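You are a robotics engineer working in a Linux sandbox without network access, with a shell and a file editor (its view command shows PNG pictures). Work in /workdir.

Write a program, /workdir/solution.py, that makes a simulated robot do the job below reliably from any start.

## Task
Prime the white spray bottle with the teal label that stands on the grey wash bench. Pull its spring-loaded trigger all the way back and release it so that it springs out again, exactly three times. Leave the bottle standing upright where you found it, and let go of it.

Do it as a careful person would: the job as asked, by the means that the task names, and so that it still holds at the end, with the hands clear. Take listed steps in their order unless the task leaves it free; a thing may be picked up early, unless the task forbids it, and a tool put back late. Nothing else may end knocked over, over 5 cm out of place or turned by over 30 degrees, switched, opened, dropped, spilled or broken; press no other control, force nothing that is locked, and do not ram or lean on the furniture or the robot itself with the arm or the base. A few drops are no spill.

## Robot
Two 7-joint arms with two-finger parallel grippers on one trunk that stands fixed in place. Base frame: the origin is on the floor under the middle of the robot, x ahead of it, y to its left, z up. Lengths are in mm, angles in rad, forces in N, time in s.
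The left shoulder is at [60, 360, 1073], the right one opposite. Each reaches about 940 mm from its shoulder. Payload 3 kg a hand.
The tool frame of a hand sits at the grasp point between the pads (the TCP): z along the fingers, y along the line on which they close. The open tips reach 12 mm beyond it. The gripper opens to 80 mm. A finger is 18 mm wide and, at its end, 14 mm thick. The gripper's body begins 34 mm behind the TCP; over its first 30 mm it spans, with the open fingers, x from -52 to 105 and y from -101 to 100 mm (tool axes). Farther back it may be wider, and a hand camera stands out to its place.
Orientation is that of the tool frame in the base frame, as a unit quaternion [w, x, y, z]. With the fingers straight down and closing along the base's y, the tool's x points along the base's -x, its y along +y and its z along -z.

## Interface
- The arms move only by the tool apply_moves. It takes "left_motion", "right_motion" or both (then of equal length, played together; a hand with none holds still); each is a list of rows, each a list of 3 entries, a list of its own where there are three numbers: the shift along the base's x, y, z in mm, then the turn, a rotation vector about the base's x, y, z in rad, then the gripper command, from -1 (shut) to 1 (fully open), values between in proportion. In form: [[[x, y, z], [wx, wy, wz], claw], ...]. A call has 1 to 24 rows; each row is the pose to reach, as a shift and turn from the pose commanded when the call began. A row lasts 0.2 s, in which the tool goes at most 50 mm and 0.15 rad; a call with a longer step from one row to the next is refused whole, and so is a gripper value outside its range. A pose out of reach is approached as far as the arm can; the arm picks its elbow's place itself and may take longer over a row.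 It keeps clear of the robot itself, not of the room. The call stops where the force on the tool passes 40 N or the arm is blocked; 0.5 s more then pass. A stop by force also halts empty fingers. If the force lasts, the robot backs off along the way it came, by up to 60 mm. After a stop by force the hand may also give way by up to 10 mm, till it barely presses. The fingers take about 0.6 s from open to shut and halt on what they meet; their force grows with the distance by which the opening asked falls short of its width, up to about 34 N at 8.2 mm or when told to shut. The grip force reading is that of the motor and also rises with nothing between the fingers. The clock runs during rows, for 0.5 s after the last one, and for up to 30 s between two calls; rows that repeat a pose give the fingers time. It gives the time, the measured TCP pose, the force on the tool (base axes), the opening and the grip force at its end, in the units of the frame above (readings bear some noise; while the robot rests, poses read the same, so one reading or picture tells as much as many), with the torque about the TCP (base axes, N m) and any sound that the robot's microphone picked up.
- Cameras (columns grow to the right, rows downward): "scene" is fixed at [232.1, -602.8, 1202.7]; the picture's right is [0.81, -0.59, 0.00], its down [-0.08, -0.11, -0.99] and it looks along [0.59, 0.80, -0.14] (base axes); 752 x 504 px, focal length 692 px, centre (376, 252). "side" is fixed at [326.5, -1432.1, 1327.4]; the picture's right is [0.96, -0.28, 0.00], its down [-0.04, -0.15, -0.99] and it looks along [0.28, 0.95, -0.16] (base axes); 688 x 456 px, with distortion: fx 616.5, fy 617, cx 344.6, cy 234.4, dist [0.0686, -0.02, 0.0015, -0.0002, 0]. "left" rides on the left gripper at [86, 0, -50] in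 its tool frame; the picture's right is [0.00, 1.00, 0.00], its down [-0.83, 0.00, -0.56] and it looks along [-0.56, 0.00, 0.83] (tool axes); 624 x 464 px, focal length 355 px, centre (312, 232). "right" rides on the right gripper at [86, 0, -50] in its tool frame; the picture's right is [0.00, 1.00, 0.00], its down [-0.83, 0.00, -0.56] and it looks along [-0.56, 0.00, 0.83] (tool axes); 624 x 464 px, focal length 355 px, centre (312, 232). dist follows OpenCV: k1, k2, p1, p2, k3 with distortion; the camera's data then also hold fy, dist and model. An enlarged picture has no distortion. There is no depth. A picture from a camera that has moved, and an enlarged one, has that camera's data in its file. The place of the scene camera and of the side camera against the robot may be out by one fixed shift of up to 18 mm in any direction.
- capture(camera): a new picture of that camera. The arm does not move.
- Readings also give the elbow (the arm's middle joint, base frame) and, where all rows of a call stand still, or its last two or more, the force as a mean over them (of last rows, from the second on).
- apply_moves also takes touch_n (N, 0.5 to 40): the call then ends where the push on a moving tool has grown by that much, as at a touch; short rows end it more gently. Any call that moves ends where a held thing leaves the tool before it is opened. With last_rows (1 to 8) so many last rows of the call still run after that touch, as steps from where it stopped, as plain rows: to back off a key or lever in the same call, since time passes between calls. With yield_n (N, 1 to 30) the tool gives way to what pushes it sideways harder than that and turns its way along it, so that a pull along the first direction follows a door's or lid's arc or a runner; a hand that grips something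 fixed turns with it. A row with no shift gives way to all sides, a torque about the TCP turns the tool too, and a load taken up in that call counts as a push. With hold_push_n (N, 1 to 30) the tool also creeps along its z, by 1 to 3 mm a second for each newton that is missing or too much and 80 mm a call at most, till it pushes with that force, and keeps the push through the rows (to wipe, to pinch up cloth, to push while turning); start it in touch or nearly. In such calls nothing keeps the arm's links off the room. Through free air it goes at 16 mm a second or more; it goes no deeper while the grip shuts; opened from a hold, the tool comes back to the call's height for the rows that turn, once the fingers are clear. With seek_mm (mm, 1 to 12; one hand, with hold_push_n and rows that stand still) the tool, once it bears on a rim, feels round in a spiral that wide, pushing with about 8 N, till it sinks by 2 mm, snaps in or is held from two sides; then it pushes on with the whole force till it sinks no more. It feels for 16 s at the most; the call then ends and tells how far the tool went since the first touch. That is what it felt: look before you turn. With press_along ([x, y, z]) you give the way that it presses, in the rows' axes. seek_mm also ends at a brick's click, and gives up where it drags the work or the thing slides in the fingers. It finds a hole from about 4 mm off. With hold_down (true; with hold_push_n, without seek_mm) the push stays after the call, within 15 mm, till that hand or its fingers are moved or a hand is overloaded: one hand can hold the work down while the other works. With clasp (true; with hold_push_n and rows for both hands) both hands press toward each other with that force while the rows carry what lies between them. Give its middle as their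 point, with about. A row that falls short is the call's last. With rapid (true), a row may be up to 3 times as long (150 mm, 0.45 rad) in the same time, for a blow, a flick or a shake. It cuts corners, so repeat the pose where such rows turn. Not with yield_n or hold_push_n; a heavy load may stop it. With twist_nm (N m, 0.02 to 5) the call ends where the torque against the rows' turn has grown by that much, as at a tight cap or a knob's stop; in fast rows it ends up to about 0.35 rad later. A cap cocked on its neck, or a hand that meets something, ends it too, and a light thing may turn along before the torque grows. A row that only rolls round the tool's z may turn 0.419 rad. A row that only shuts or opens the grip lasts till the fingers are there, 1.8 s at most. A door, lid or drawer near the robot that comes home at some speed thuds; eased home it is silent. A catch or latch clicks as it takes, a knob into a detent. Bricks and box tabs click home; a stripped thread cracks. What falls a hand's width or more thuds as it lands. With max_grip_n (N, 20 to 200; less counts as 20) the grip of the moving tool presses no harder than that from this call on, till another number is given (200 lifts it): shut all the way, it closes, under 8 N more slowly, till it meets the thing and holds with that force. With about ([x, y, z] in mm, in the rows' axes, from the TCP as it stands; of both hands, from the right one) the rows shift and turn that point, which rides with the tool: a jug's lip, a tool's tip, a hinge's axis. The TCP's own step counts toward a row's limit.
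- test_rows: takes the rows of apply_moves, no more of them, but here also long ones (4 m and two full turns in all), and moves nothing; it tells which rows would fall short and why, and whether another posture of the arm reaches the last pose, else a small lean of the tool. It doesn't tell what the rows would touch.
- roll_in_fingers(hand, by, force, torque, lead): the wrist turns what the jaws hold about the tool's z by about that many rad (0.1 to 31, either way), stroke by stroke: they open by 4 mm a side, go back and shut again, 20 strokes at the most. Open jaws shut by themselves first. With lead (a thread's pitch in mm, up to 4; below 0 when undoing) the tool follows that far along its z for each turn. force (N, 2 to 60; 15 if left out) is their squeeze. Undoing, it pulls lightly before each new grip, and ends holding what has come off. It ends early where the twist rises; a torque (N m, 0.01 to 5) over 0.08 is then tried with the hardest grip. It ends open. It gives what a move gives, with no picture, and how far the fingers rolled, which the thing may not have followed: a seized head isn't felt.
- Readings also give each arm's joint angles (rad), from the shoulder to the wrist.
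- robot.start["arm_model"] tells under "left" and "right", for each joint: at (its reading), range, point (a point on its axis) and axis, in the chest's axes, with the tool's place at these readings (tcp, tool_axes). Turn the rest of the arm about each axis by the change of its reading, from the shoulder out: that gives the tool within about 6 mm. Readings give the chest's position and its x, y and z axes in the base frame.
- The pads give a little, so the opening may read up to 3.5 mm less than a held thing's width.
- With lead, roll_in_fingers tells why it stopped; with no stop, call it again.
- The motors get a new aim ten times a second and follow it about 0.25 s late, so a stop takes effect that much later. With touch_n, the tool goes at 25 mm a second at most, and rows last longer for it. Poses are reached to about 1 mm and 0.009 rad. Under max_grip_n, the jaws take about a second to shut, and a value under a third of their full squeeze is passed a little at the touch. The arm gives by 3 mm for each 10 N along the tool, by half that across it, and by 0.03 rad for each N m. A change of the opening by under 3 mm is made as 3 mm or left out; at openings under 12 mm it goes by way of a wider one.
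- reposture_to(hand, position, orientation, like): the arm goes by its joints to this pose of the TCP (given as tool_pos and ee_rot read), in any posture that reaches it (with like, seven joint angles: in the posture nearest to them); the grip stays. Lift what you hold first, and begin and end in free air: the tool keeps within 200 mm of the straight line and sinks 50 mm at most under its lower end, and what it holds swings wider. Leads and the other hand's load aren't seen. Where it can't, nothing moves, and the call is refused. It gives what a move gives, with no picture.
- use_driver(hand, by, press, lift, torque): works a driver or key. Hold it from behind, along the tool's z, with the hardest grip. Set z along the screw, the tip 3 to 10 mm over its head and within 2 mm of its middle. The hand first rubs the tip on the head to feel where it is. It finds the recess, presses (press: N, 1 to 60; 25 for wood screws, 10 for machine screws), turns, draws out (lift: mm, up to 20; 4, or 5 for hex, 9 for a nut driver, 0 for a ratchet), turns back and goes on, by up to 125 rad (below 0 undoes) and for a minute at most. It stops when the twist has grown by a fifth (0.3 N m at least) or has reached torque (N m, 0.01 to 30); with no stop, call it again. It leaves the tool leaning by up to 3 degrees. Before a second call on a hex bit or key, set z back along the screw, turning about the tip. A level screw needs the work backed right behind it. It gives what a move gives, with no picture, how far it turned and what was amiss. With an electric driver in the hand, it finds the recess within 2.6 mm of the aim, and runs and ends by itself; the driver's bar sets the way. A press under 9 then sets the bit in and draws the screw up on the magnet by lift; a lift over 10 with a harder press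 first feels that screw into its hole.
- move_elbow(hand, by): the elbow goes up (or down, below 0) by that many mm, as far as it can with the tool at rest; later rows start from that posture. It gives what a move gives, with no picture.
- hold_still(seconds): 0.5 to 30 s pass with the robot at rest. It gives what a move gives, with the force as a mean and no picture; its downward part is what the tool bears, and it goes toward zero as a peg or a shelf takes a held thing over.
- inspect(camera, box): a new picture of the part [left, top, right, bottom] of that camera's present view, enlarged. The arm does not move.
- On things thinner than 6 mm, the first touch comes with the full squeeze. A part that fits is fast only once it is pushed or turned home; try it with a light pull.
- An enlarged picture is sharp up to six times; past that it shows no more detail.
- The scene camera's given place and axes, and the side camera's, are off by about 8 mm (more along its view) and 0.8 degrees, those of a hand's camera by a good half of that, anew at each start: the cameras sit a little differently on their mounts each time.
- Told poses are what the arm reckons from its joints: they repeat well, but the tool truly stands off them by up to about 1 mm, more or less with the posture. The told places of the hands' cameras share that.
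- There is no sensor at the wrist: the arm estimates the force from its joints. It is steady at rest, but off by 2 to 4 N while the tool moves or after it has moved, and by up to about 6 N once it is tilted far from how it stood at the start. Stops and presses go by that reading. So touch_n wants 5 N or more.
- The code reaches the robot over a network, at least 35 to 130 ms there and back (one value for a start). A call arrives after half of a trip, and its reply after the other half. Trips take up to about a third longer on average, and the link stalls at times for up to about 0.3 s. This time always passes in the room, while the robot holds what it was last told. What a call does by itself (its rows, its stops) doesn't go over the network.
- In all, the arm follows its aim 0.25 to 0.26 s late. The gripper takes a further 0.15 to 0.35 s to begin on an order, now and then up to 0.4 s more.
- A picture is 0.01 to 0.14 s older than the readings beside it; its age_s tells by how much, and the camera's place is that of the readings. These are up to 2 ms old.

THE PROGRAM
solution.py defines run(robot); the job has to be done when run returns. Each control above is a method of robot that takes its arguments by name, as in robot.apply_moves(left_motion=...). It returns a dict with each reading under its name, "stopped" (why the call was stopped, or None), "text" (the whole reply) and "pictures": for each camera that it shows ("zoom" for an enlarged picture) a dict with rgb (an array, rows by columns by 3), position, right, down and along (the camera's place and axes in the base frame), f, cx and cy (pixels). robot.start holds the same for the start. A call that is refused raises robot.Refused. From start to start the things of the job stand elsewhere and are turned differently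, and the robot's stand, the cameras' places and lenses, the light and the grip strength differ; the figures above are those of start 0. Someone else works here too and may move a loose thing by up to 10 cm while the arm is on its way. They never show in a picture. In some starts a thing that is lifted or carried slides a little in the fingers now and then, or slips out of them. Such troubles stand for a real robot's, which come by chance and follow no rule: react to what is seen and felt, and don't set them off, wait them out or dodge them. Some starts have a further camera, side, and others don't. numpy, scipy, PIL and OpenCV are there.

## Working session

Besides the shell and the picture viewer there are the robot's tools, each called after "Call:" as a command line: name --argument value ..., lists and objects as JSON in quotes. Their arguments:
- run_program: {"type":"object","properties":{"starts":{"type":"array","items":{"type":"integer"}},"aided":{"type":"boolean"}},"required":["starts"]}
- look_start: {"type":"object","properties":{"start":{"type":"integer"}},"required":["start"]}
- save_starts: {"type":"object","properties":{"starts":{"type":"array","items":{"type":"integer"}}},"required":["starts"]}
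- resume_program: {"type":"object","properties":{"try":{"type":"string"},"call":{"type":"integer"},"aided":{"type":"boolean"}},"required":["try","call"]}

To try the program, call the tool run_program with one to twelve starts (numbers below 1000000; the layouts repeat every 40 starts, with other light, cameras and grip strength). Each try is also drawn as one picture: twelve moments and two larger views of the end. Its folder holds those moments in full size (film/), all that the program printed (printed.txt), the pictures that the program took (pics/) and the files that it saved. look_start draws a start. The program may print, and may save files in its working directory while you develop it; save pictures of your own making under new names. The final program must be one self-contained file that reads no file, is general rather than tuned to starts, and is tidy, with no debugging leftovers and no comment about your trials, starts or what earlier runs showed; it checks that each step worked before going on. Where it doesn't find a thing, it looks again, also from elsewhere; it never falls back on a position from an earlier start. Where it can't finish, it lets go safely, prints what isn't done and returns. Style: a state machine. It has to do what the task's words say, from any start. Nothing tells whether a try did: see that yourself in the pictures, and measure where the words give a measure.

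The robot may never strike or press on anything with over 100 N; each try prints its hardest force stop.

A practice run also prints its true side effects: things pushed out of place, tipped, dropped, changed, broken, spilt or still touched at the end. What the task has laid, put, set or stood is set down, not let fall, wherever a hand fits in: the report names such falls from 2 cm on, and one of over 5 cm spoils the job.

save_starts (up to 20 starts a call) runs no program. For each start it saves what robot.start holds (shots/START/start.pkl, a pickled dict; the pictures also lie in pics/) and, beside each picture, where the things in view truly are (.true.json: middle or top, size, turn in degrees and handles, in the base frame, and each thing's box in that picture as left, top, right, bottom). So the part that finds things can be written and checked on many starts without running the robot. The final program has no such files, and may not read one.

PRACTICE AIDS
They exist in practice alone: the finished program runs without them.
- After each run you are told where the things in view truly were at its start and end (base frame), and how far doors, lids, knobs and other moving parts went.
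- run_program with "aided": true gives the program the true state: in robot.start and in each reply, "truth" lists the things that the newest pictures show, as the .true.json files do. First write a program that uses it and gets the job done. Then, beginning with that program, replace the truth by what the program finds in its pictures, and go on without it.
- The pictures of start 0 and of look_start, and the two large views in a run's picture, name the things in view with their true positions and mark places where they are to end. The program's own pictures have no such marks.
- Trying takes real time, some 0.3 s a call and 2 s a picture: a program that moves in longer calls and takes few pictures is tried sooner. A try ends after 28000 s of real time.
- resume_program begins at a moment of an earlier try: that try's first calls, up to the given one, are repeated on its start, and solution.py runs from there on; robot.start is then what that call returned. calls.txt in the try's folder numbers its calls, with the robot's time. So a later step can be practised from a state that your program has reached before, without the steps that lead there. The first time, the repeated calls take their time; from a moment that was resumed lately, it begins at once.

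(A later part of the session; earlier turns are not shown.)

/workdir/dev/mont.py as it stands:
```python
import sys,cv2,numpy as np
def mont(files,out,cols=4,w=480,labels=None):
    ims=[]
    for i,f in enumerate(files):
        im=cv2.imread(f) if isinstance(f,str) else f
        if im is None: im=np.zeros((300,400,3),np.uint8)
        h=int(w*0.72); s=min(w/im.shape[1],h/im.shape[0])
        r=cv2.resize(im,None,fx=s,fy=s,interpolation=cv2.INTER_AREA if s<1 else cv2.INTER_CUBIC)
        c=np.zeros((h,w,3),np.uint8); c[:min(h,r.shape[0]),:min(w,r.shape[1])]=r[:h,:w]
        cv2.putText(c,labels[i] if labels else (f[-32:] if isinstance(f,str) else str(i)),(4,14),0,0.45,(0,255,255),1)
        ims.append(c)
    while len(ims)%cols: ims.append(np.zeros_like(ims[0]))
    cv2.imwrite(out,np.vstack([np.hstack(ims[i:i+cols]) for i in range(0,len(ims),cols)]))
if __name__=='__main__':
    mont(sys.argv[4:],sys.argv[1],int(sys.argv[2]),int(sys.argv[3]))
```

View /workdir/dev/m.png

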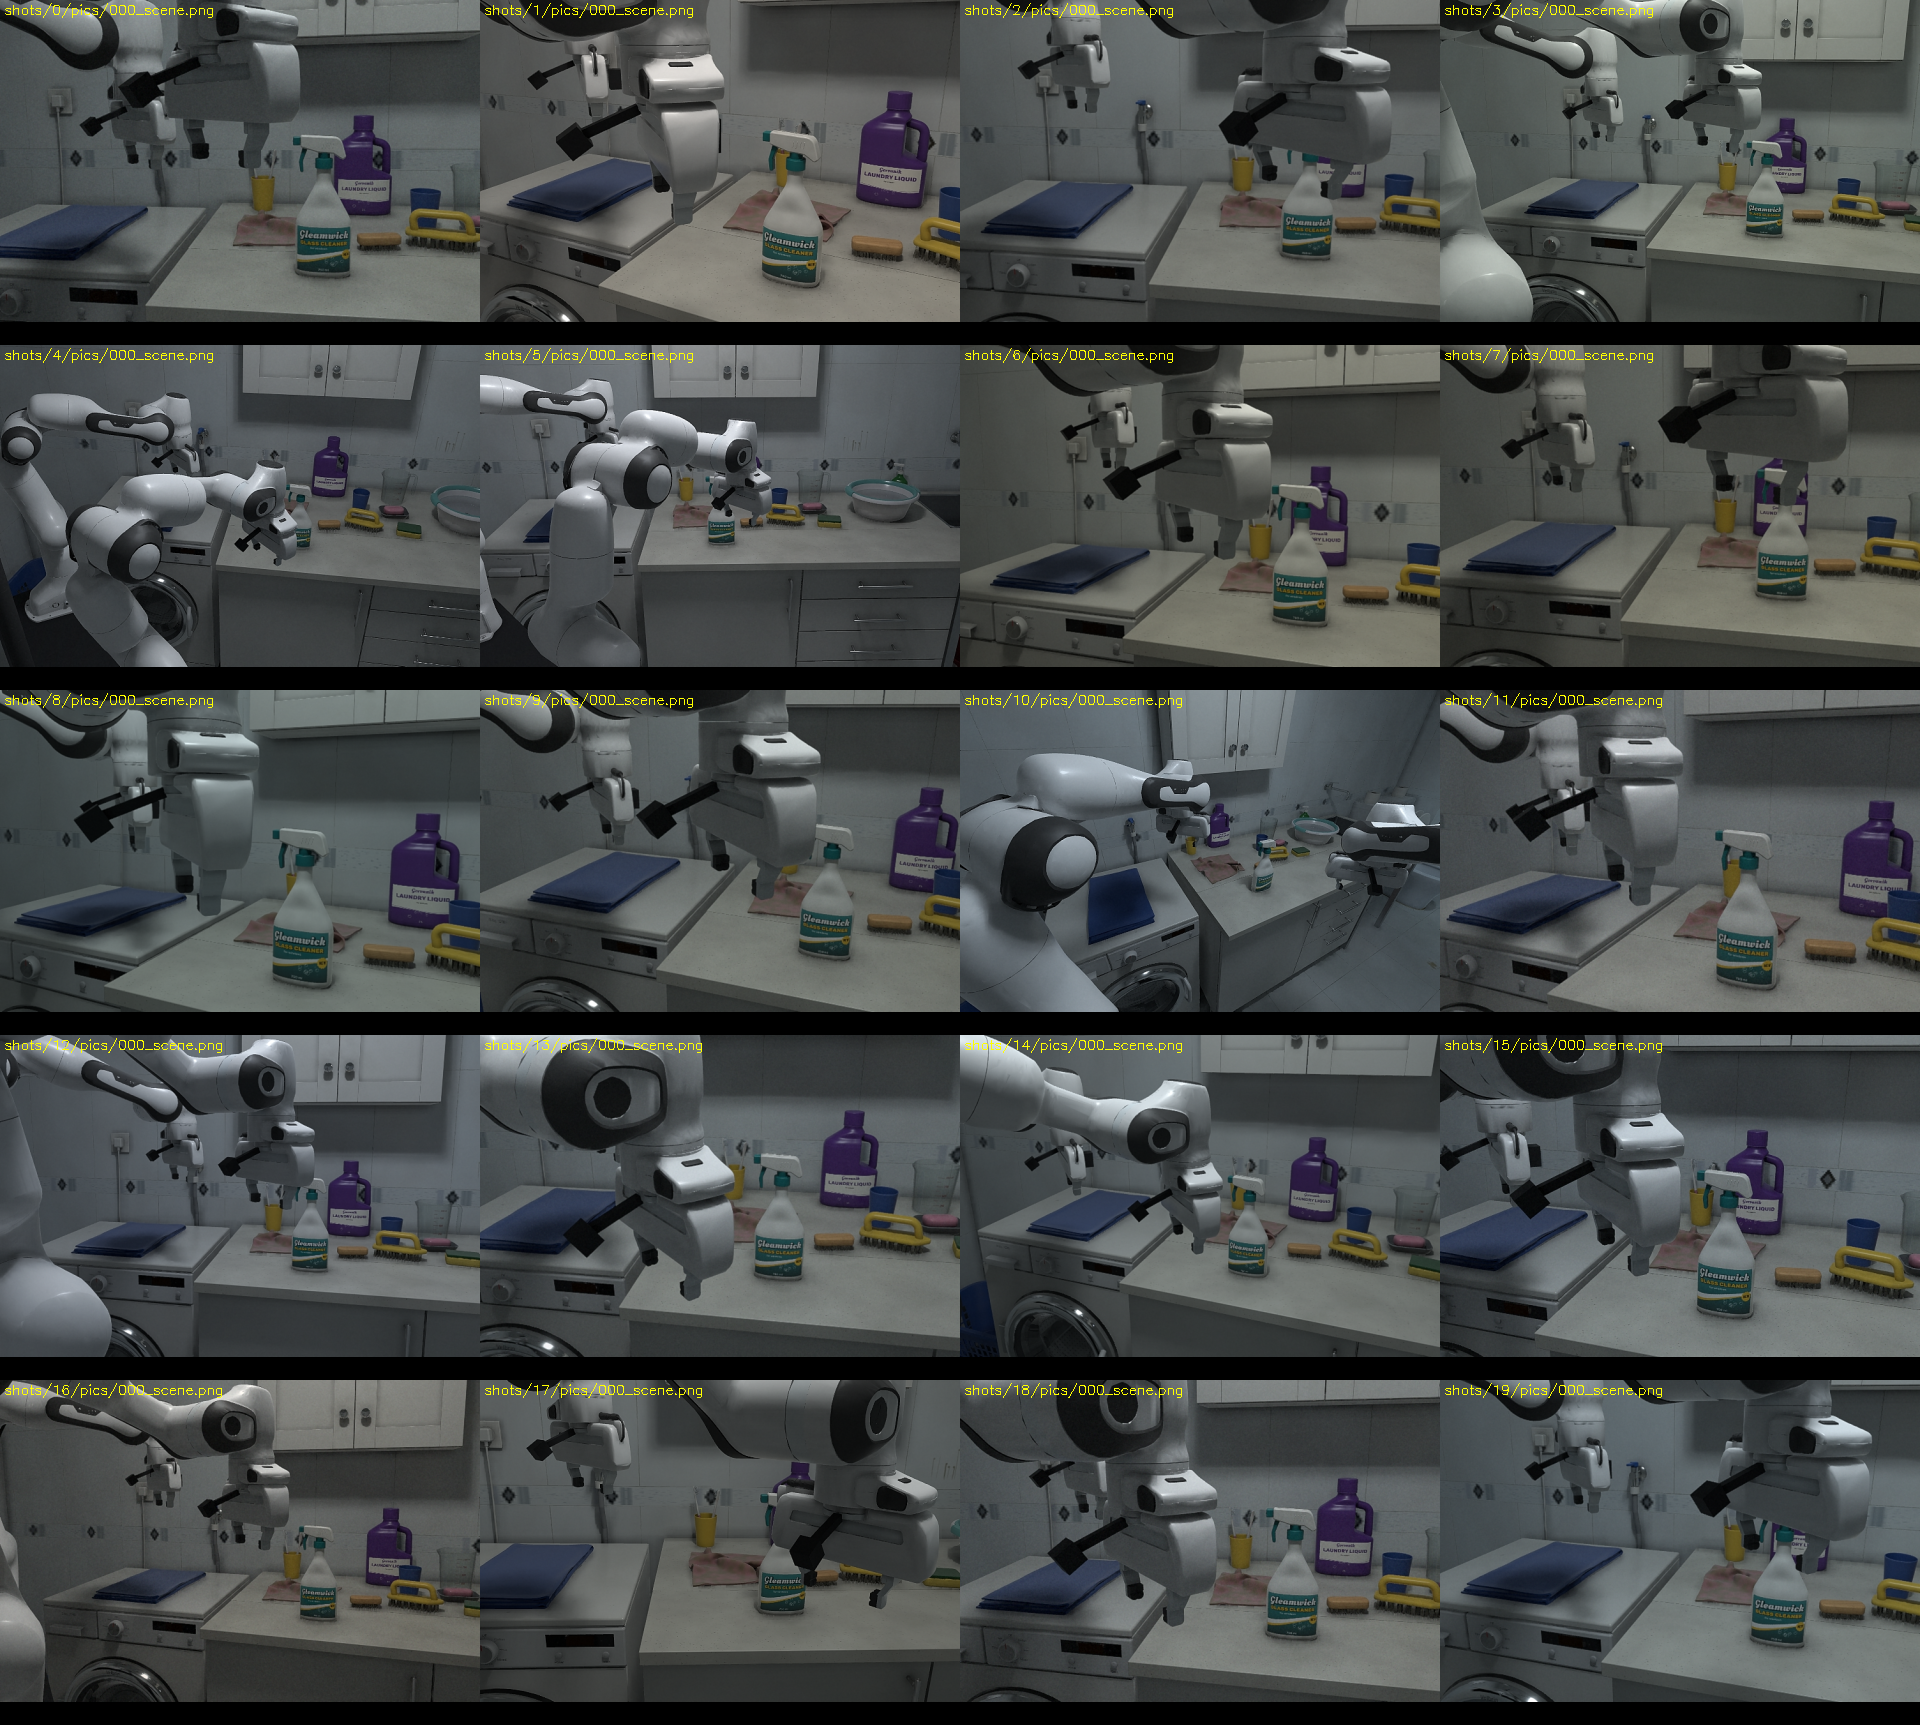

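Call:
save_starts --starts '[20,21,22,23,24,25,26,27,28,29,30,31,32,33,34,35,36,37,38,39]'

```text
shots/20: start.pkl, pics/000_scene.true.json, pics/000_right.true.json, pics/000_left.true.json
shots/21: start.pkl, pics/000_scene.true.json, pics/000_right.true.json, pics/000_left.true.json, pics/000_side.true.json
shots/22: start.pkl, pics/000_scene.true.json, pics/000_right.true.json, pics/000_left.true.json, pics/000_side.true.json
shots/23: start.pkl, pics/000_scene.true.json, pics/000_right.true.json, pics/000_left.true.json, pics/000_side.true.json
shots/24: start.pkl, pics/000_scene.true.json, pics/000_right.true.json, pics/000_left.true.json, pics/000_side.true.json
shots/25: start.pkl, pics/000_scene.true.json, pics/000_right.true.json, pics/000_left.true.json
shots/26: start.pkl, pics/000_scene.true.json, pics/000_right.true.json, pics/000_left.true.json
shots/27: start.pkl, pics/000_scene.true.json, pics/000_right.true.json, pics/000_left.true.json
shots/28: start.pkl, pics/000_scene.true.json, pics/000_right.true.json, pics/000_left.true.json
shots/29: start.pkl, pics/000_scene.true.json, pics/000_right.true.json, pics/000_left.true.json, pics/000_side.true.json
shots/30: start.pkl, pics/000_scene.true.json, pics/000_right.true.json, pics/000_left.true.json, pics/000_side.true.json
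shots/31: start.pkl, pics/000_scene.true.json, pics/000_right.true.json, pics/000_left.true.json
shots/32: start.pkl, pics/000_scene.true.json, pics/000_right.true.json, pics/000_left.true.json
shots/33: start.pkl, pics/000_scene.true.json, pics/000_right.true.json, pics/000_left.true.json
shots/34: start.pkl, pics/000_scene.true.json, pics/000_right.true.json, pics/000_left.true.json, pics/000_side.true.json
shots/35: start.pkl, pics/000_scene.true.json, pics/000_right.true.json, pics/000_left.true.json, pics/000_side.true.json
shots/36: start.pkl, pics/000_scene.true.json, pics/000_right.true.json, pics/000_left.true.json, pics/000_side.true.json
shots/37: start.pkl, pics/000_scene.true.json, pics/000_right.true.json, pics/000_left.true.json, pics/000_side.true.json
shots/38: start.pkl, pics/000_scene.true.json, pics/000_right.true.json, pics/000_left.true.json
shots/39: start.pkl, pics/000_scene.true.json, pics/000_right.true.json, pics/000_left.true.json, pics/000_side.true.json
```

```bash
cd /workdir; python3 dev/mont.py dev/m.png 4 480 $(for i in $(seq 20 39); do echo shots/$i/pics/000_scene.png; done)
python3 -c "
import pickle,json,numpy as np,glob
for i in range(40):
    s=pickle.load(open(f'shots/{i}/start.pkl','rb'))
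    p=s['pictures']
    T={}
    for f in glob.glob(f'shots/{i}/pics/*.true.json'):
        for t in json.load(open(f))['things']: T[t['name']]=t
    b=T.get('spray bottle',{}); tr=T.get('spray bottle trigger',{})
    print(i,b.get('centre'),b.get('yaw'),b.get('size'),tr.get('pivot'),s['left_tool_pos'],s['right_tool_pos'],p['scene']['position'],p['scene']['f'],'side' in p)
"
```

```text
0 [868.0, -19.0, 995.0] -45.0 [111.0, 58.0, 270.0] [845.0, 4.0, 1108.0] [591.6, 170.2, 1090.3] [517.9, -195.4, 1142.9] [ 232.1 -602.8 1202.7] 692.4 True
1 [833.0, -55.0, 995.0] -45.0 [111.0, 58.0, 270.0] [810.0, -32.0, 1108.0] [528.9, 160.0, 1143.3] [574.8, -249.6, 1123.3] [ 486.7 -694.4 1288.8] 692.4 False
2 [903.0, -55.0, 995.0] -45.0 [111.0, 58.0, 270.0] [880.0, -32.0, 1108.0] [524.9, 193.1, 1185.6] [585.7, -300.4, 1132.6] [ 197.2 -636.  1256.6] 692.4 True
3 None None None [845.0, 4.0, 1108.0] [494.9, 242.8, 1141.3] [528.0, -234.6, 1182.5] [  20.  -916.9 1313.5] 692.4 False
4 None None None [845.0, 4.0, 1108.0] [498.8, 217.0, 1192.7] [495.8, -267.8, 1123.8] [ -188.9 -1058.7  1872.1] 692.4 True
5 [868.0, 51.0, 995.0] -45.0 [111.0, 58.0, 270.0] [845.0, 74.0, 1108.0] [586.0, 357.4, 1190.1] [650.5, -236.8, 1119.3] [ -242.7 -1028.9  1621.5] 692.4 False
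6 [868.0, 51.0, 995.0] -45.0 [111.0, 58.0, 270.0] [845.0, 74.0, 1108.0] [595.8, 361.8, 1167.4] [537.1, -168.7, 1098.6] [ 320.5 -596.6 1190.1] 692.4 True
7 None None None [880.0, -32.0, 1108.0] [519.9, 136.7, 1114.2] [558.4, -319.0, 1166.7] [ 222.4 -675.7 1249.8] 692.4 False
8 [833.0, -55.0, 995.0] -45.0 [111.0, 58.0, 270.0] [810.0, -32.0, 1108.0] [583.1, 203.5, 1091.7] [574.9, -310.1, 1093.2] [ 459.6 -739.3 1189.9] 692.4 False
9 None None None [845.0, 4.0, 1108.0] [494.3, 178.1, 1110.9] [531.3, -259.1, 1163.6] [ 317.6 -661.4 1327.3] 692.4 True
10 [833.0, 16.0, 995.0] -45.0 [111.0, 58.0, 270.0] [810.0, 39.0, 1108.0] [603.2, 321.4, 1182.7] [627.6, -272.0, 1093.8] [ -54.5   38.  1528.2] 325.9 False
11 [868.0, -90.0, 995.0] -45.0 [111.0, 58.0, 270.0] [845.0, -67.0, 1108.0] [607.0, 151.5, 1085.3] [607.6, -275.2, 1120.1] [ 497.2 -732.  1248.5] 692.4 True
12 [868.0, 51.0, 995.0] -45.0 [111.0, 58.0, 270.0] [845.0, 74.0, 1108.0] [595.7, 315.5, 1121.8] [517.1, -204.2, 1132.2] [  11.5 -868.9 1264.5] 692.4 False
13 [903.0, -55.0, 995.0] -45.0 [111.0, 58.0, 270.0] [880.0, -32.0, 1108.0] [635.7, 168.2, 1132.7] [518.7, -271.7, 1095.4] [ 309.4 -671.3 1352.5] 692.4 True
14 [903.0, 16.0, 995.0] -45.0 [111.0, 58.0, 270.0] [880.0, 39.0, 1108.0] [495.8, 201.1, 1111.3] [637.5, -205.2, 1104.1] [ 349.3 -921.4 1452. ] 692.4 False
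15 [868.0, -19.0, 995.0] -45.0 [111.0, 58.0, 270.0] [845.0, 4.0, 1108.0] [535.2, 170.4, 1085.8] [591.6, -204.5, 1106.2] [ 422.5 -637.4 1298.6] 692.4 True
16 None None None [845.0, 4.0, 1108.0] [509.3, 250.2, 1193.8] [512.5, -254.5, 1147.0] [  96.2 -987.3 1278.5] 692.4 False
17 [833.0, -55.0, 995.0] -45.0 [111.0, 58.0, 270.0] [810.0, -32.0, 1108.0] [499.6, 152.1, 1162.4] [541.8, -332.6, 1091.3] [  67.4 -549.7 1305.7] 692.4 True
18 [903.0, 16.0, 995.0] -45.0 [111.0, 58.0, 270.0] [880.0, 39.0, 1108.0] [566.5, 228.2, 1132.4] [487.5, -172.0, 1086.1] [ 259.4 -612.7 1272.8] 692.4 False
19 [833.0, 16.0, 995.0] -45.0 [111.0, 58.0, 270.0] [810.0, 39.0, 1108.0] [538.5, 267.9, 1121.1] [609.2, -212.0, 1143.4] [ 296.1 -568.6 1279.9] 692.4 False
20 [868.0, -90.0, 995.0] -45.0 [111.0, 58.0, 270.0] [845.0, -67.0, 1108.0] [602.4, 248.1, 1105.9] [621.9, -287.0, 1105.4] [ 287.7 -968.8 1431.7] 692.4 False
21 [833.0, -55.0, 995.0] -45.0 [111.0, 58.0, 270.0] [810.0, -32.0, 1108.0] [498.6, 133.8, 1176.3] [470.7, -291.2, 1134.6] [ 272.5 -714.8 1287.6] 692.4 True
22 [833.0, -55.0, 995.0] -45.0 [111.0, 58.0, 270.0] [810.0, -32.0, 1108.0] [509.6, 229.9, 1092.7] [482.1, -230.4, 1167.6] [ 232.  -622.1 1382.4] 692.4 True
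23 [833.0, 16.0, 995.0] -45.0 [111.0, 58.0, 270.0] [810.0, 39.0, 1108.0] [497.3, 248.4, 1183.7] [579.6, -206.7, 1159.6] [ 444.3 -635.3 1271.6] 692.4 True
24 [868.0, -19.0, 995.0] -45.0 [111.0, 58.0, 270.0] [845.0, 4.0, 1108.0] [619.2, 246.0, 1134.7] [522.4, -182.0, 1130.6] [ 278.2 -587.7 1303.8] 692.4 True
25 [833.0, -55.0, 995.0] -45.0 [111.0, 58.0, 270.0] [810.0, -32.0, 1108.0] [669.5, 177.3, 1147.4] [621.4, -295.2, 1164.7] [ -61.6   18.7 1501.2] 321.5 False
26 [833.0, 16.0, 995.0] -45.0 [111.0, 58.0, 270.0] [810.0, 39.0, 1108.0] [598.5, 318.3, 1136.2] [610.6, -246.7, 1105.6] [ -54.5  -31.  1521.5] 347.5 False
27 [833.0, -55.0, 995.0] -45.0 [111.0, 58.0, 270.0] [810.0, -32.0, 1108.0] [623.9, 174.2, 1087.9] [483.9, -267.0, 1168.3] [  243.3 -1044.9  1298.7] 692.4 False
28 [833.0, 16.0, 995.0] -45.0 [111.0, 58.0, 270.0] [810.0, 39.0, 1108.0] [551.9, 229.5, 1182.7] [573.4, -241.4, 1120.8] [ 296.5 -915.7 1498. ] 692.4 False
29 [903.0, -55.0, 995.0] -45.0 [111.0, 58.0, 270.0] [880.0, -32.0, 1108.0] [625.1, 279.8, 1158.9] [561.4, -219.3, 1098.0] [ 324.  -604.1 1371.1] 692.4 True
30 None None None [880.0, -32.0, 1108.0] [512.6, 172.4, 1127.0] [489.8, -227.0, 1181.8] [-144.8 -828.  1265.4] 692.4 True
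31 [868.0, -19.0, 995.0] -45.0 [111.0, 58.0, 270.0] [845.0, 4.0, 1108.0] [601.9, 277.0, 1184.7] [617.3, -255.2, 1160.8] [ 342.9 -923.6 1514.5] 692.4 False
32 [833.0, 16.0, 995.0] -45.0 [111.0, 58.0, 270.0] [810.0, 39.0, 1108.0] [478.2, 223.5, 1189.2] [619.0, -186.3, 1087.7] [ 483.7 -621.8 1233.1] 692.4 False
33 [868.0, -90.0, 995.0] -45.0 [111.0, 58.0, 270.0] [845.0, -67.0, 1108.0] [653.0, 138.5, 1129.6] [553.9, -329.9, 1168.6] [ 273.  -703.9 1212.6] 692.4 False
34 None None None [880.0, -32.0, 1108.0] [527.6, 180.6, 1131.0] [471.3, -218.7, 1162.7] [ 288.5 -630.7 1437.9] 692.4 True
35 [833.0, 16.0, 995.0] -45.0 [111.0, 58.0, 270.0] [810.0, 39.0, 1108.0] [529.7, 181.6, 1178.1] [631.7, -254.4, 1133.7] [ 300.2 -595.7 1182.1] 692.4 True
36 [833.0, -55.0, 995.0] -45.0 [111.0, 58.0, 270.0] [810.0, -32.0, 1108.0] [531.1, 134.1, 1147.2] [607.7, -236.0, 1123.0] [ 401.1 -664.5 1222.4] 692.4 True
37 [868.0, -90.0, 995.0] -45.0 [111.0, 58.0, 270.0] [845.0, -67.0, 1108.0] [527.2, 133.2, 1174.4] [492.6, -255.7, 1110.4] [ 524.  -771.4 1305.5] 692.4 True
38 None None None [880.0, -32.0, 1108.0] [586.8, 226.6, 1174.1] [508.4, -227.7, 1103.2] [ 510.  -740.3 1319.3] 692.4 False
39 None None None [880.0, -32.0, 1108.0] [607.3, 246.1, 1127.3] [512.3, -301.0, 1099.8] [ 329.6 -718.2 1346. ] 692.4 True
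```

View /workdir/dev/m.png

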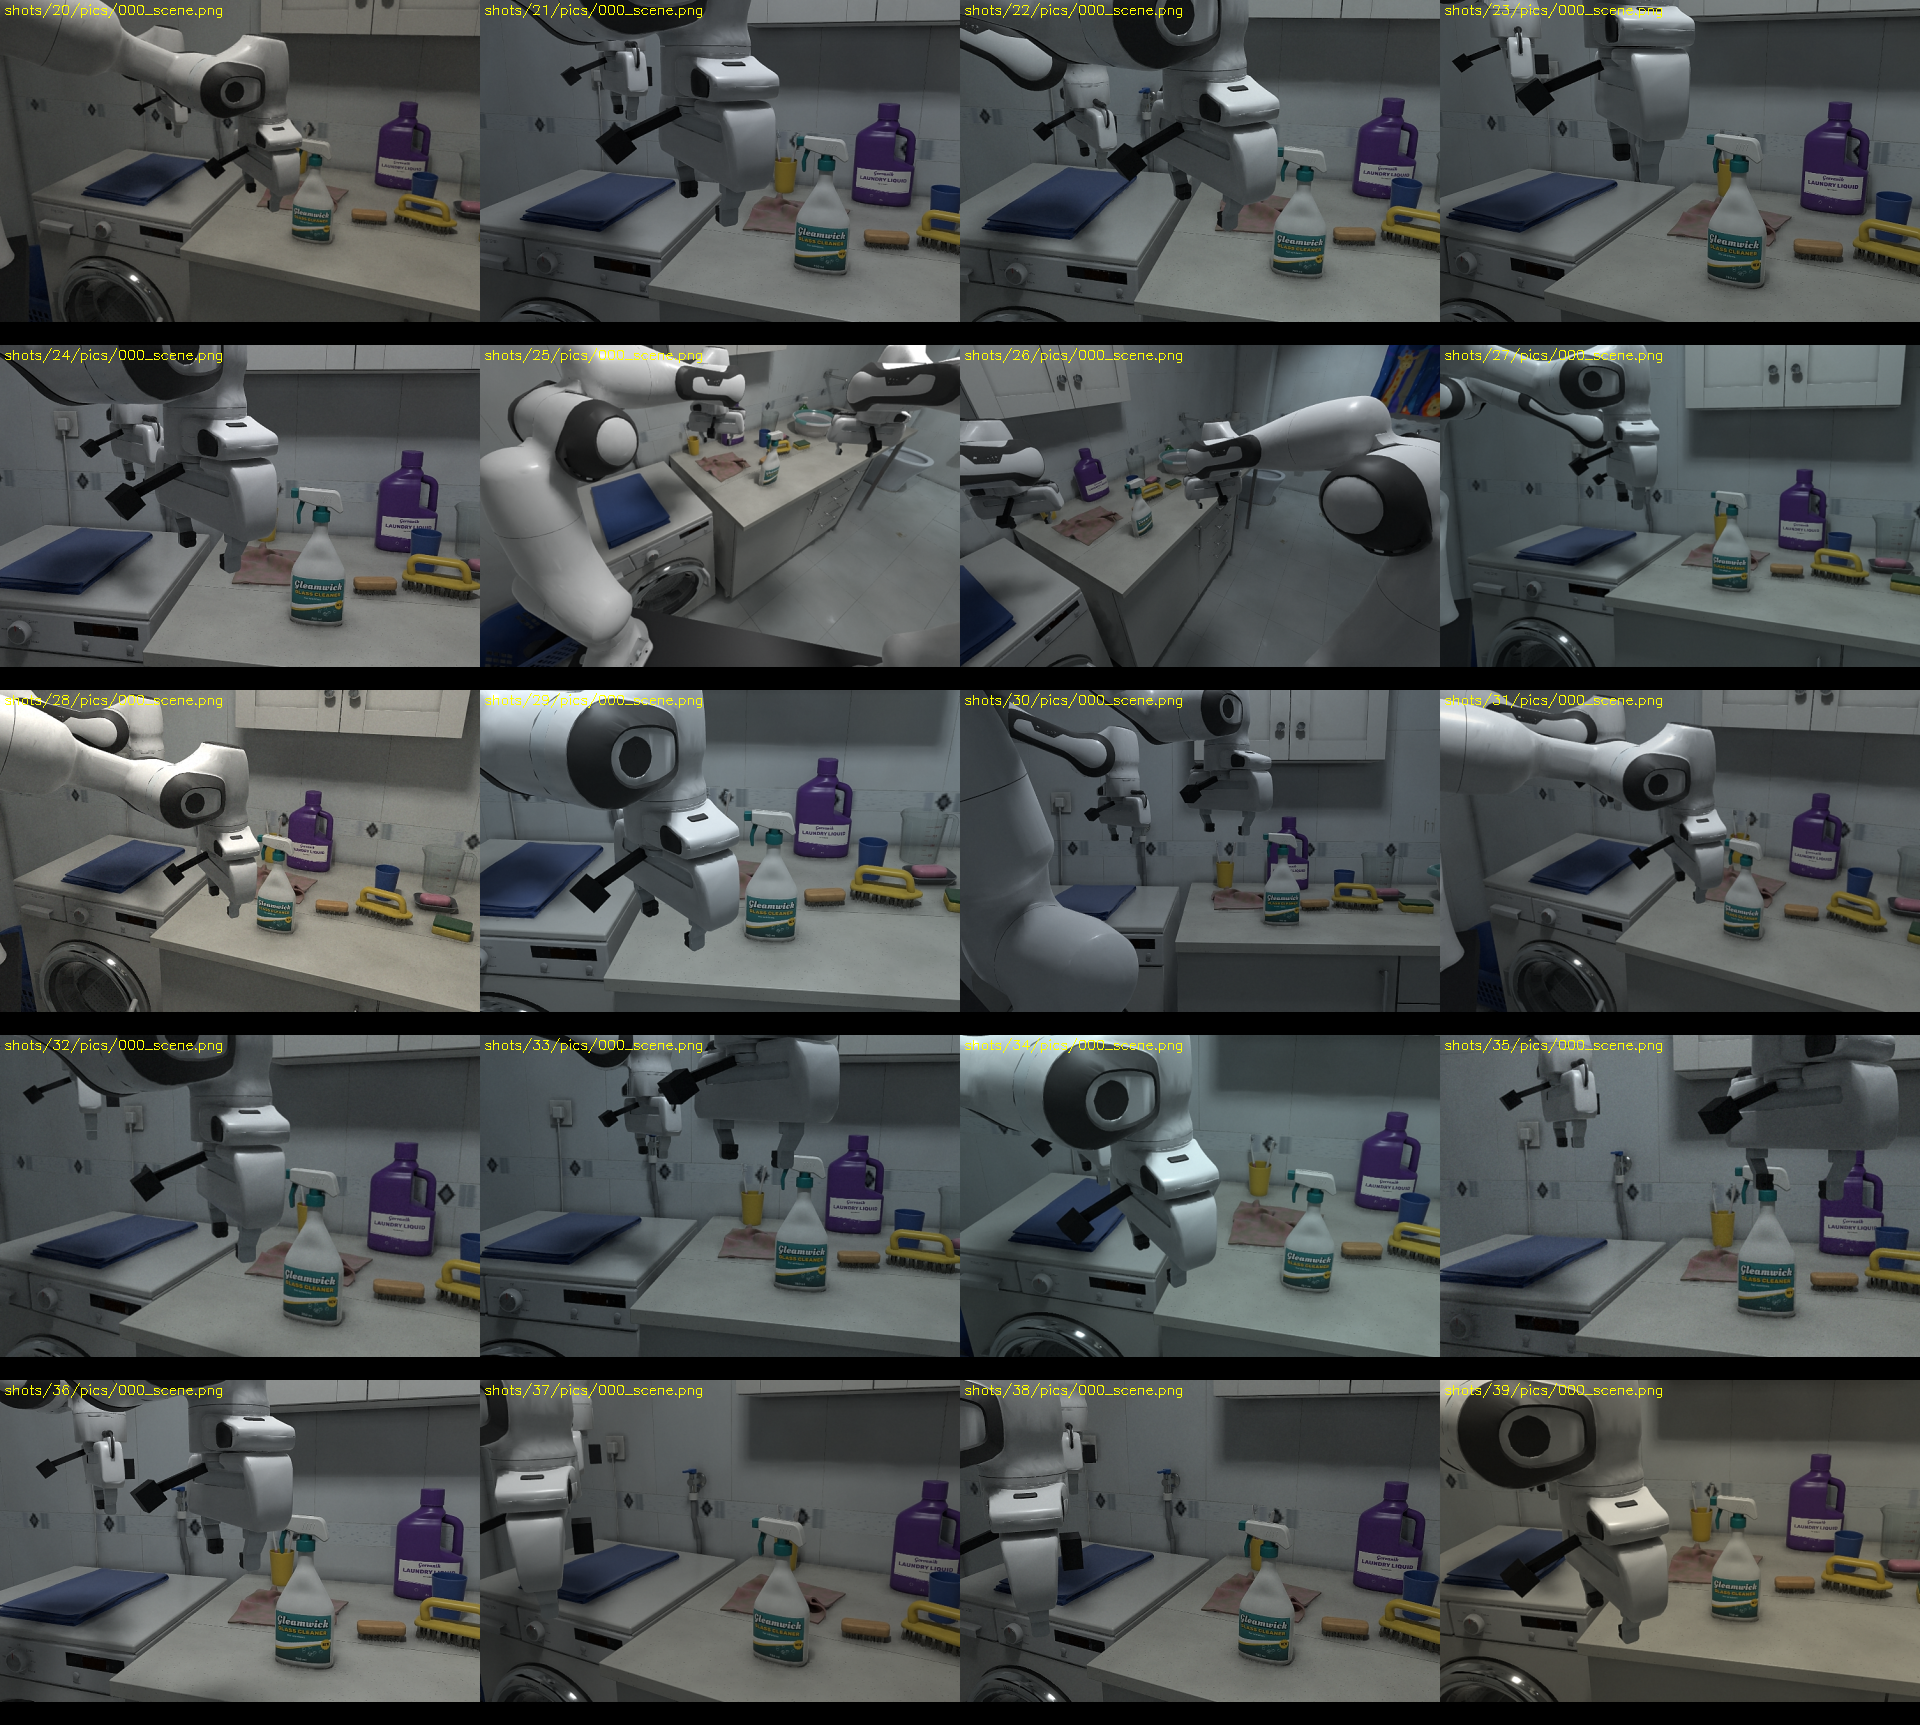

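```bash
cd /workdir; cat > dev/lib.py <<'E'
import numpy as np, pickle
from scipy.spatial.transform import Rotation as Rot
def pose(r,h):
    q=r[h+'_ee_rot']; return np.array(r[h+'_tool_pos'],float),Rot.from_quat([q[1],q[2],q[3],q[0]]).as_matrix()
def quat(R):
    q=Rot.from_matrix(R).as_quat(); return [float(q[3]),float(q[0]),float(q[1]),float(q[2])]
def frame(yaw,pitch,up=False):
    z=np.array([np.cos(yaw)*np.cos(pitch),np.sin(yaw)*np.cos(pitch),-np.sin(pitch)])
    y=np.array([-np.sin(yaw),np.cos(yaw),0.])*(-1 if up else 1)
    return np.column_stack([np.cross(y,z),y,z])
class A:
    def __init__(s,robot): s.robot=robot; s.r=robot.start; s.claw={'left':1,'right':1}
    def go(s,h,p,R,step=40,astep=0.13,claw=None,**kw):
        if claw is not None: s.claw[h]=claw
        for _ in range(4):
            p0,R0=pose(s.r,h); d=np.array(p)-p0; w=Rot.from_matrix(R@R0.T).as_rotvec()
            n=max(1,int(np.ceil(max(np.linalg.norm(d)/step,np.linalg.norm(w)/astep))))
            rows=[[(d*i/n).tolist(),(w*i/n).tolist(),s.claw[h]] for i in range(1,min(n,24)+1)]
            s.r=s.robot.apply_moves(**{h+'_motion':rows},**kw)
            if n<=24 or s.r['stopped']: break
        p1,R1=pose(s.r,h)
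        print('go',h,np.round(p,1),'err',np.round(p1-p,1),round(float(np.linalg.norm(Rot.from_matrix(R@R1.T).as_rotvec())),3),s.r['stopped'],s.r[h+'_joint angles'],s.r[h+'_contact_force'],list(s.r.get('pictures',{})))
        return s.r
def proj(pic,P):
    d=np.atleast_2d(P)-pic['position']; z=d@pic['along']
    return np.column_stack([pic['cx']+pic['f']*(d@pic['right'])/z,pic['cy']+pic['f']*(d@pic['down'])/z])
E
cat dev/lib.py > solution.py; cat >> solution.py <<'E'
def run(robot):
    a=A(robot)
    T={t['name']:t for t in robot.start['truth']} if isinstance(robot.start['truth'],list) else robot.start['truth']
    print(T)
    c=np.array([868.,-19,1075]); log=[]
    def shot(name,zoom=True):
        r=robot.capture(camera='right'); log.append((name,r))
        if zoom:
            u,v=proj(r['pictures']['right'],c+[-8,8,15])[0]; d=np.linalg.norm(c-r['pictures']['right']['position']); hw=min(230,75*355/d)
            box=[int(max(0,u-hw*1.2)),int(max(0,v-hw*.9)),int(min(624,u+hw*1.2)),int(min(464,v+hw*.9))]
            z=robot.inspect(camera='right',box=box); log.append((name+'z',z)); print(z['text'])
    for name,yaw,pitch,dist,dz in [('a',45,34,230,0),('b',45,34,110,40),('c',15,34,130,40),('d',70,34,130,40),('e',45,0,130,40),('f',45,70,130,40)]:
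        R=frame(np.radians(yaw),np.radians(pitch))
        along=R@[-0.56,0,0.83]
        cam=c+[0,0,15]-along*(dist+100)
        p=cam-R@[86,0,-50]
        r=a.go('right',p,R); print(r['text'])
        shot(name)
    pickle.dump(log,open('log.pkl','wb'))
E
```

```text
(no output)
```

Call:
run_program --starts '[0]' --aided true

```text
start 0: the program ran to its end; ended at 13 s after 18 calls; force stops 0; side effects: none; picture: runs/003_start0/film.png
truly, at the start (base frame, mm): spray bottle trigger middle [842.0, 7.0, 1085.0], turned to -0.0 degrees (shut 0.0, open 20.0); washing machine start button middle [578.0, 246.0, 760.0], slid to -0.0 (shut 0.0, open 2.0); spray bottle middle [868.0, -19.0, 995.0], turned -45.0 degrees; washing machine power button middle [504.0, 320.0, 760.0], slid to -0.0 (shut 0.0, open 2.0)
truly, at the end (base frame, mm): spray bottle trigger middle [842.0, 7.0, 1085.0], turned to -0.0 degrees (shut 0.0, open 20.0); spray bottle middle [868.0, -19.0, 995.0], turned -45.0 degrees; washing machine start button middle [578.0, 246.0, 760.0], slid to -0.0 (shut 0.0, open 2.0); washing machine power button middle [504.0, 320.0, 760.0], slid to -0.0 (shut 0.0, open 2.0); nail brush middle [1068.0, -7.0, 877.0], turned -35.0 degrees
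truly, parts that move: spray bottle trigger turns from 0 (shut) to 20 (open) degrees: -0 at the start, -0 to -0 on the way, -0 at the end; washing machine start button slides from 0 (shut) to 2 (open) mm: -0 at the start, -0 to -0 on the way, -0 at the end; washing machine power button slides from 0 (shut) to 2 (open) mm: -0 at the start, -0 to -0 on the way, -0 at the end
.7, -152.0, 1133.4]
right_ee_rot: [0.389, -0.502, 0.723, 0.272]
right_contact_force: [0.4, -0.1, 1.6]
right_wrist_torque: [-0.34, -0.17, 0.26]
right_gripper_width: 80.2
right_finger_force: 0.0
right_joint angles: [0.171, 0.546, -0.065, 1.361, 1.119, 1.012, -1.623]
right_elbow: [292.1, -325.1, 1300.2]
right joints allow a turn about the tool's z of: [3.665, -2.094]
chest position: [0.1, -0.3, 1073.1]
chest axes: [[1.0, -0.0001, -0.0001], [0.0001, 1.0, 0.0002], [0.0001, -0.0002, 1.0]]
2.24 times; it has an f, cx and cy of its own
go right [ 768.4 -118.6 1047.2] err [-0.6  0.3  0.3] 0.01 None [0.091, 0.44, 0.162, 1.874, 2.384, 0.848, -2.676] [0.2, 0.2, 1.3] []
time: 10.3
left_tool_pos: [591.6, 170.0, 1090.2]
left_ee_rot: [0.0, 0.0, 1.0, 0.0]
left_contact_force: [0.3, 1.0, 0.4]
left_wrist_torque: [-0.04, 0.08, -0.02]
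left_gripper_width: 80.2
left_finger_force: 0.1
left_joint angles: [0.23, 0.037, 0.113, 1.974, -0.005, 1.131, 0.347]
left_elbow: [149.2, 329.0, 1386.0]
right_tool_pos: [767.8, -118.3, 1047.5]
right_ee_rot: [0.653, -0.272, 0.655, 0.266]
right_contact_force: [0.2, 0.2, 1.3]
right_wrist_torque: [-0.31, -0.28, 0.27]
right_gripper_width: 80.2
right_finger_force: 0.1
right_joint angles: [0.091, 0.44, 0.162, 1.874, 2.384, 0.848, -2.676]
right_elbow: [266.0, -328.0, 1324.1]
right joints allow a turn about the tool's z of: [6.283, -1.047]
chest position: [-0.0, -0.1, 1073.1]
chest axes: [[1.0, 0.0, 0.0], [0.0, 1.0, 0.0], [0.0, 0.0, 1.0]]
2.16 times; it has an f, cx and cy of its own
go right [ 805.5  -81.5 1207.8] err [ 0.7 -0.3 -0.4] 0.008 None [0.407, 0.794, -0.222, 0.634, 0.333, 1.424, -0.508] [1.2, 2.3, 0.5] []
time: 13.2
left_tool_pos: [591.8, 170.1, 1090.1]
left_ee_rot: [0.0, 0.0, 1.0, 0.0]
left_contact_force: [1.1, 2.0, 1.5]
left_wrist_torque: [-0.12, 0.22, -0.03]
left_gripper_width: 80.2
left_finger_force: 0.1
left_joint angles: [0.23, 0.037, 0.113, 1.974, -0.005, 1.131, 0.347]
left_elbow: [149.0, 330.0, 1386.2]
right_tool_pos: [806.2, -81.8, 1207.4]
right_ee_rot: [0.158, -0.376, 0.911, 0.069]
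right_contact_force: [1.2, 2.3, 0.5]
right_wrist_torque: [-0.29, -0.01, -0.03]
right_gripper_width: 80.2
right_finger_force: 0.0
right_joint angles: [0.407, 0.794, -0.222, 0.634, 0.333, 1.424, -0.508]
right_elbow: [326.0, -264.9, 1237.0]
right joints allow a turn about the tool's z of: [2.618, -3.142]
chest position: [0.2, -0.2, 1073.1]
chest axes: [[1.0, 0.0, -0.0002], [0.0, 1.0, 0.0001], [0.0002, -0.0001, 1.0]]
2.32 times; it has an f, cx and cy of its own
```

```bash
cd /workdir; ls runs/003_start0 runs/003_start0/pics; cat runs/003_start0/calls.txt; grep '^go' runs/003_start0/printed.txt; head -c 600 runs/003_start0/printed.txt; python3 dev/mont.py dev/m.png 4 480 runs/003_start0/pics/0{0[1-9],1}*png 2>/dev/null
```

```text
runs/003_start0:
calls.txt
film
film.png
log.pkl
pics
printed.txt
solution.py

runs/003_start0/pics:
000_left.json
000_left.png
000_right.json
000_right.png
000_scene.json
000_scene.png
000_side.json
000_side.png
002_right.json
002_right.png
003_zoom.json
003_zoom.png
005_right.json
005_right.png
006_zoom.json
006_zoom.png
009_right.json
009_right.png
010_zoom.json
010_zoom.png
012_right.json
012_right.png
013_zoom.json
013_zoom.png
015_right.json
015_right.png
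016_zoom.json
016_zoom.png
019_right.json
019_right.png
020_zoom.json
020_zoom.png
1 2.6 s apply_moves
2 2.6 s capture
3 2.7 s inspect
4 4.1 s apply_moves
5 4.1 s capture
6 4.2 s inspect
7 5.9 s apply_moves
8 6.0 s capture
9 6.0 s inspect
10 8.4 s apply_moves
11 8.4 s capture
12 8.5 s inspect
13 10.3 s apply_moves
14 10.3 s capture
15 10.4 s inspect
16 13.2 s apply_moves
17 13.2 s capture
18 13.3 s inspect
go right [ 697.7 -189.3 1133.3] err [ 0.1 -0.3  0.1] 0.002 None [0.377, 0.056, -0.138, 2.065, 1.332, 0.466, -1.625] [0.5, -1.5, 3.5] []
go right [ 782.6 -104.4 1133.3] err [-0.5 -0.6  0.3] 0.003 None [0.429, 0.358, -0.105, 1.689, 1.213, 0.424, -1.419] [0.2, -0.2, 1.2] []
go right [ 732.1  -55.4 1133.3] err [-0.1  1.2 -0.3] 0.006 None [1.243, 0.428, -0.806, 1.906, 0.703, -0.01, -0.328] [-0.9, 0.3, 0.6] []
go right [ 819.9 -151.3 1133.3] err [ 0.8 -0.7  0.1] 0.014 None [0.171, 0.546, -0.065, 1.361, 1.119, 1.012, -1.623] [0.4, -0.1, 1.6] []
go right [ 768.4 -118.6 1047.2] err [-0.6  0.3  0.3] 0.01 None [0.091, 0.44, 0.162, 1.874, 2.384, 0.848, -2.676] [0.2, 0.2, 1.3] []
go right [ 805.5  -81.5 1207.8] err [ 0.7 -0.3 -0.4] 0.008 None [0.407, 0.794, -0.222, 0.634, 0.333, 1.424, -0.508] [1.2, 2.3, 0.5] []
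{'spray bottle trigger': {'name': 'spray bottle trigger', 'centre': [842.0, 7.0, 1085.0], 'handles': [[837.0, 11.0, 1080.0]], 'moves': 'turns', 'axis': [-0.71, -0.71, 0.0], 'pivot': [845.0, 4.0, 1108.0], 'now': -0.0, 'shut_open': [0.0, 20.0]}, 'washing machine start button': {'name': 'washing machine start button', 'centre': [578.0, 246.0, 760.0], 'handles': [[577.0, 245.0, 760.0]], 'moves': 'slides', 'axis': [0.71, 0.71, 0.0], 'now': -0.0, 'shut_open': [0.0, 2.0]}, 'spray bottle': {'name': 'spray bottle', 'centre': [868.0, -19.0, 995.0], 'size': [111.0, 58.0, 270.0], 'yaw': -45.0, 'tilt': 0, 
```

View /workdir/dev/m.png

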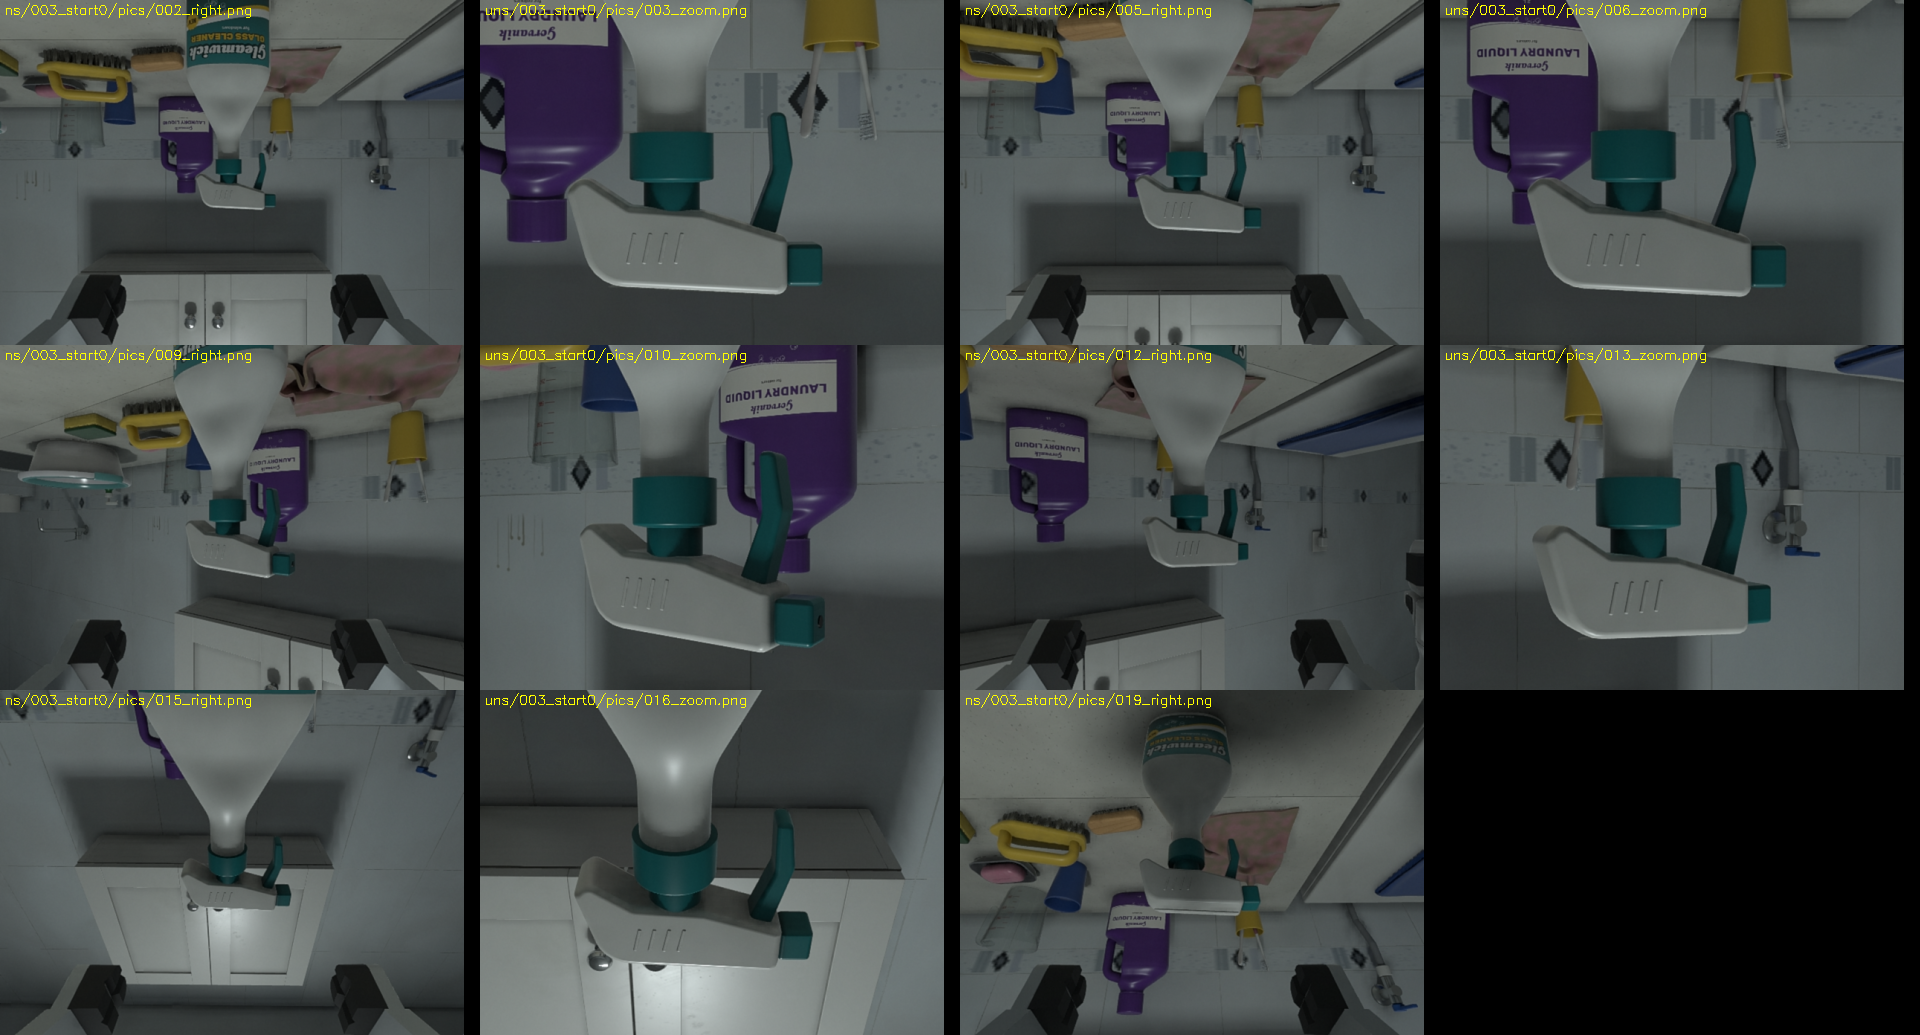

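```bash
cd /workdir; cat > dev/rect.py <<'E'
import sys,pickle,cv2,numpy as np
sys.path.insert(0,'dev'); from lib import *
def rect(pic,c,yaw,S=6,u0=-70,u1=75,z0=1030,z1=1140,off=0,grid=True):
    n=np.array([np.cos(yaw),np.sin(yaw),0]); m=np.array([-n[1],n[0],0])
    U,Z=np.meshgrid(np.arange(u0,u1,1/S),np.arange(z1,z0,-1/S))
    P=np.array([c[0],c[1],0])+U[...,None]*n+Z[...,None]*np.array([0,0,1.])+off*m
    uv=proj(pic,P.reshape(-1,3)).reshape(U.shape+(2,)).astype(np.float32)-0.5
    im=cv2.remap(pic['rgb'][...,::-1],uv[...,0],uv[...,1],cv2.INTER_CUBIC)
    im=cv2.convertScaleAbs(im,alpha=1.7)
    if grid:
        o=im.copy()
        for u in range(u0,u1,10):
            x=int((u-u0)*S); cv2.line(o,(x,0),(x,im.shape[0]),(0,255,255),1); cv2.putText(im,str(u),(x+2,12),0,.4,(0,0,255),1)
        for z in range(z0,z1,10):
            y=int((z1-z)*S); cv2.line(o,(0,y),(im.shape[1],y),(0,255,255),1); cv2.putText(im,str(z),(2,y-2),0,.4,(0,0,255),1)
        im=cv2.addWeighted(im,.75,o,.25,0)
    return im
if __name__=='__main__':
    log=dict(pickle.load(open('runs/003_start0/log.pkl','rb')))
    ims=[rect(log[k]['pictures']['zoom'],(868,-19),np.radians(135)) for k in ['az','bz','cz','dz']]
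    cv2.imwrite('dev/m.png',np.vstack([np.hstack(ims[:2]),np.hstack(ims[2:])]))
    print({k:v for k,v in log['az']['pictures']['zoom'].items() if k!='rgb'},log['az']['pictures']['zoom']['rgb'].shape)
    print(log['az'].keys(), log['a'].keys())
E
python3 dev/rect.py
```

```text
{'position': array([ 634. , -254. , 1090.1]), 'right': array([-0.7068,  0.7074,  0.0031]), 'down': array([ 0.0011, -0.0033,  1.    ]), 'along': array([0.7074, 0.7068, 0.0016]), 'f': 1136.6, 'cx': 272.0, 'cy': 236.8, 'age_s': 0.119} (464, 624, 3)
dict_keys(['stopped', 'text', '3.20 times; it has an f, cx and cy of its own', 'truth', 'pictures']) dict_keys(['stopped', 'text', 'taken', 'truth', 'pictures'])
```

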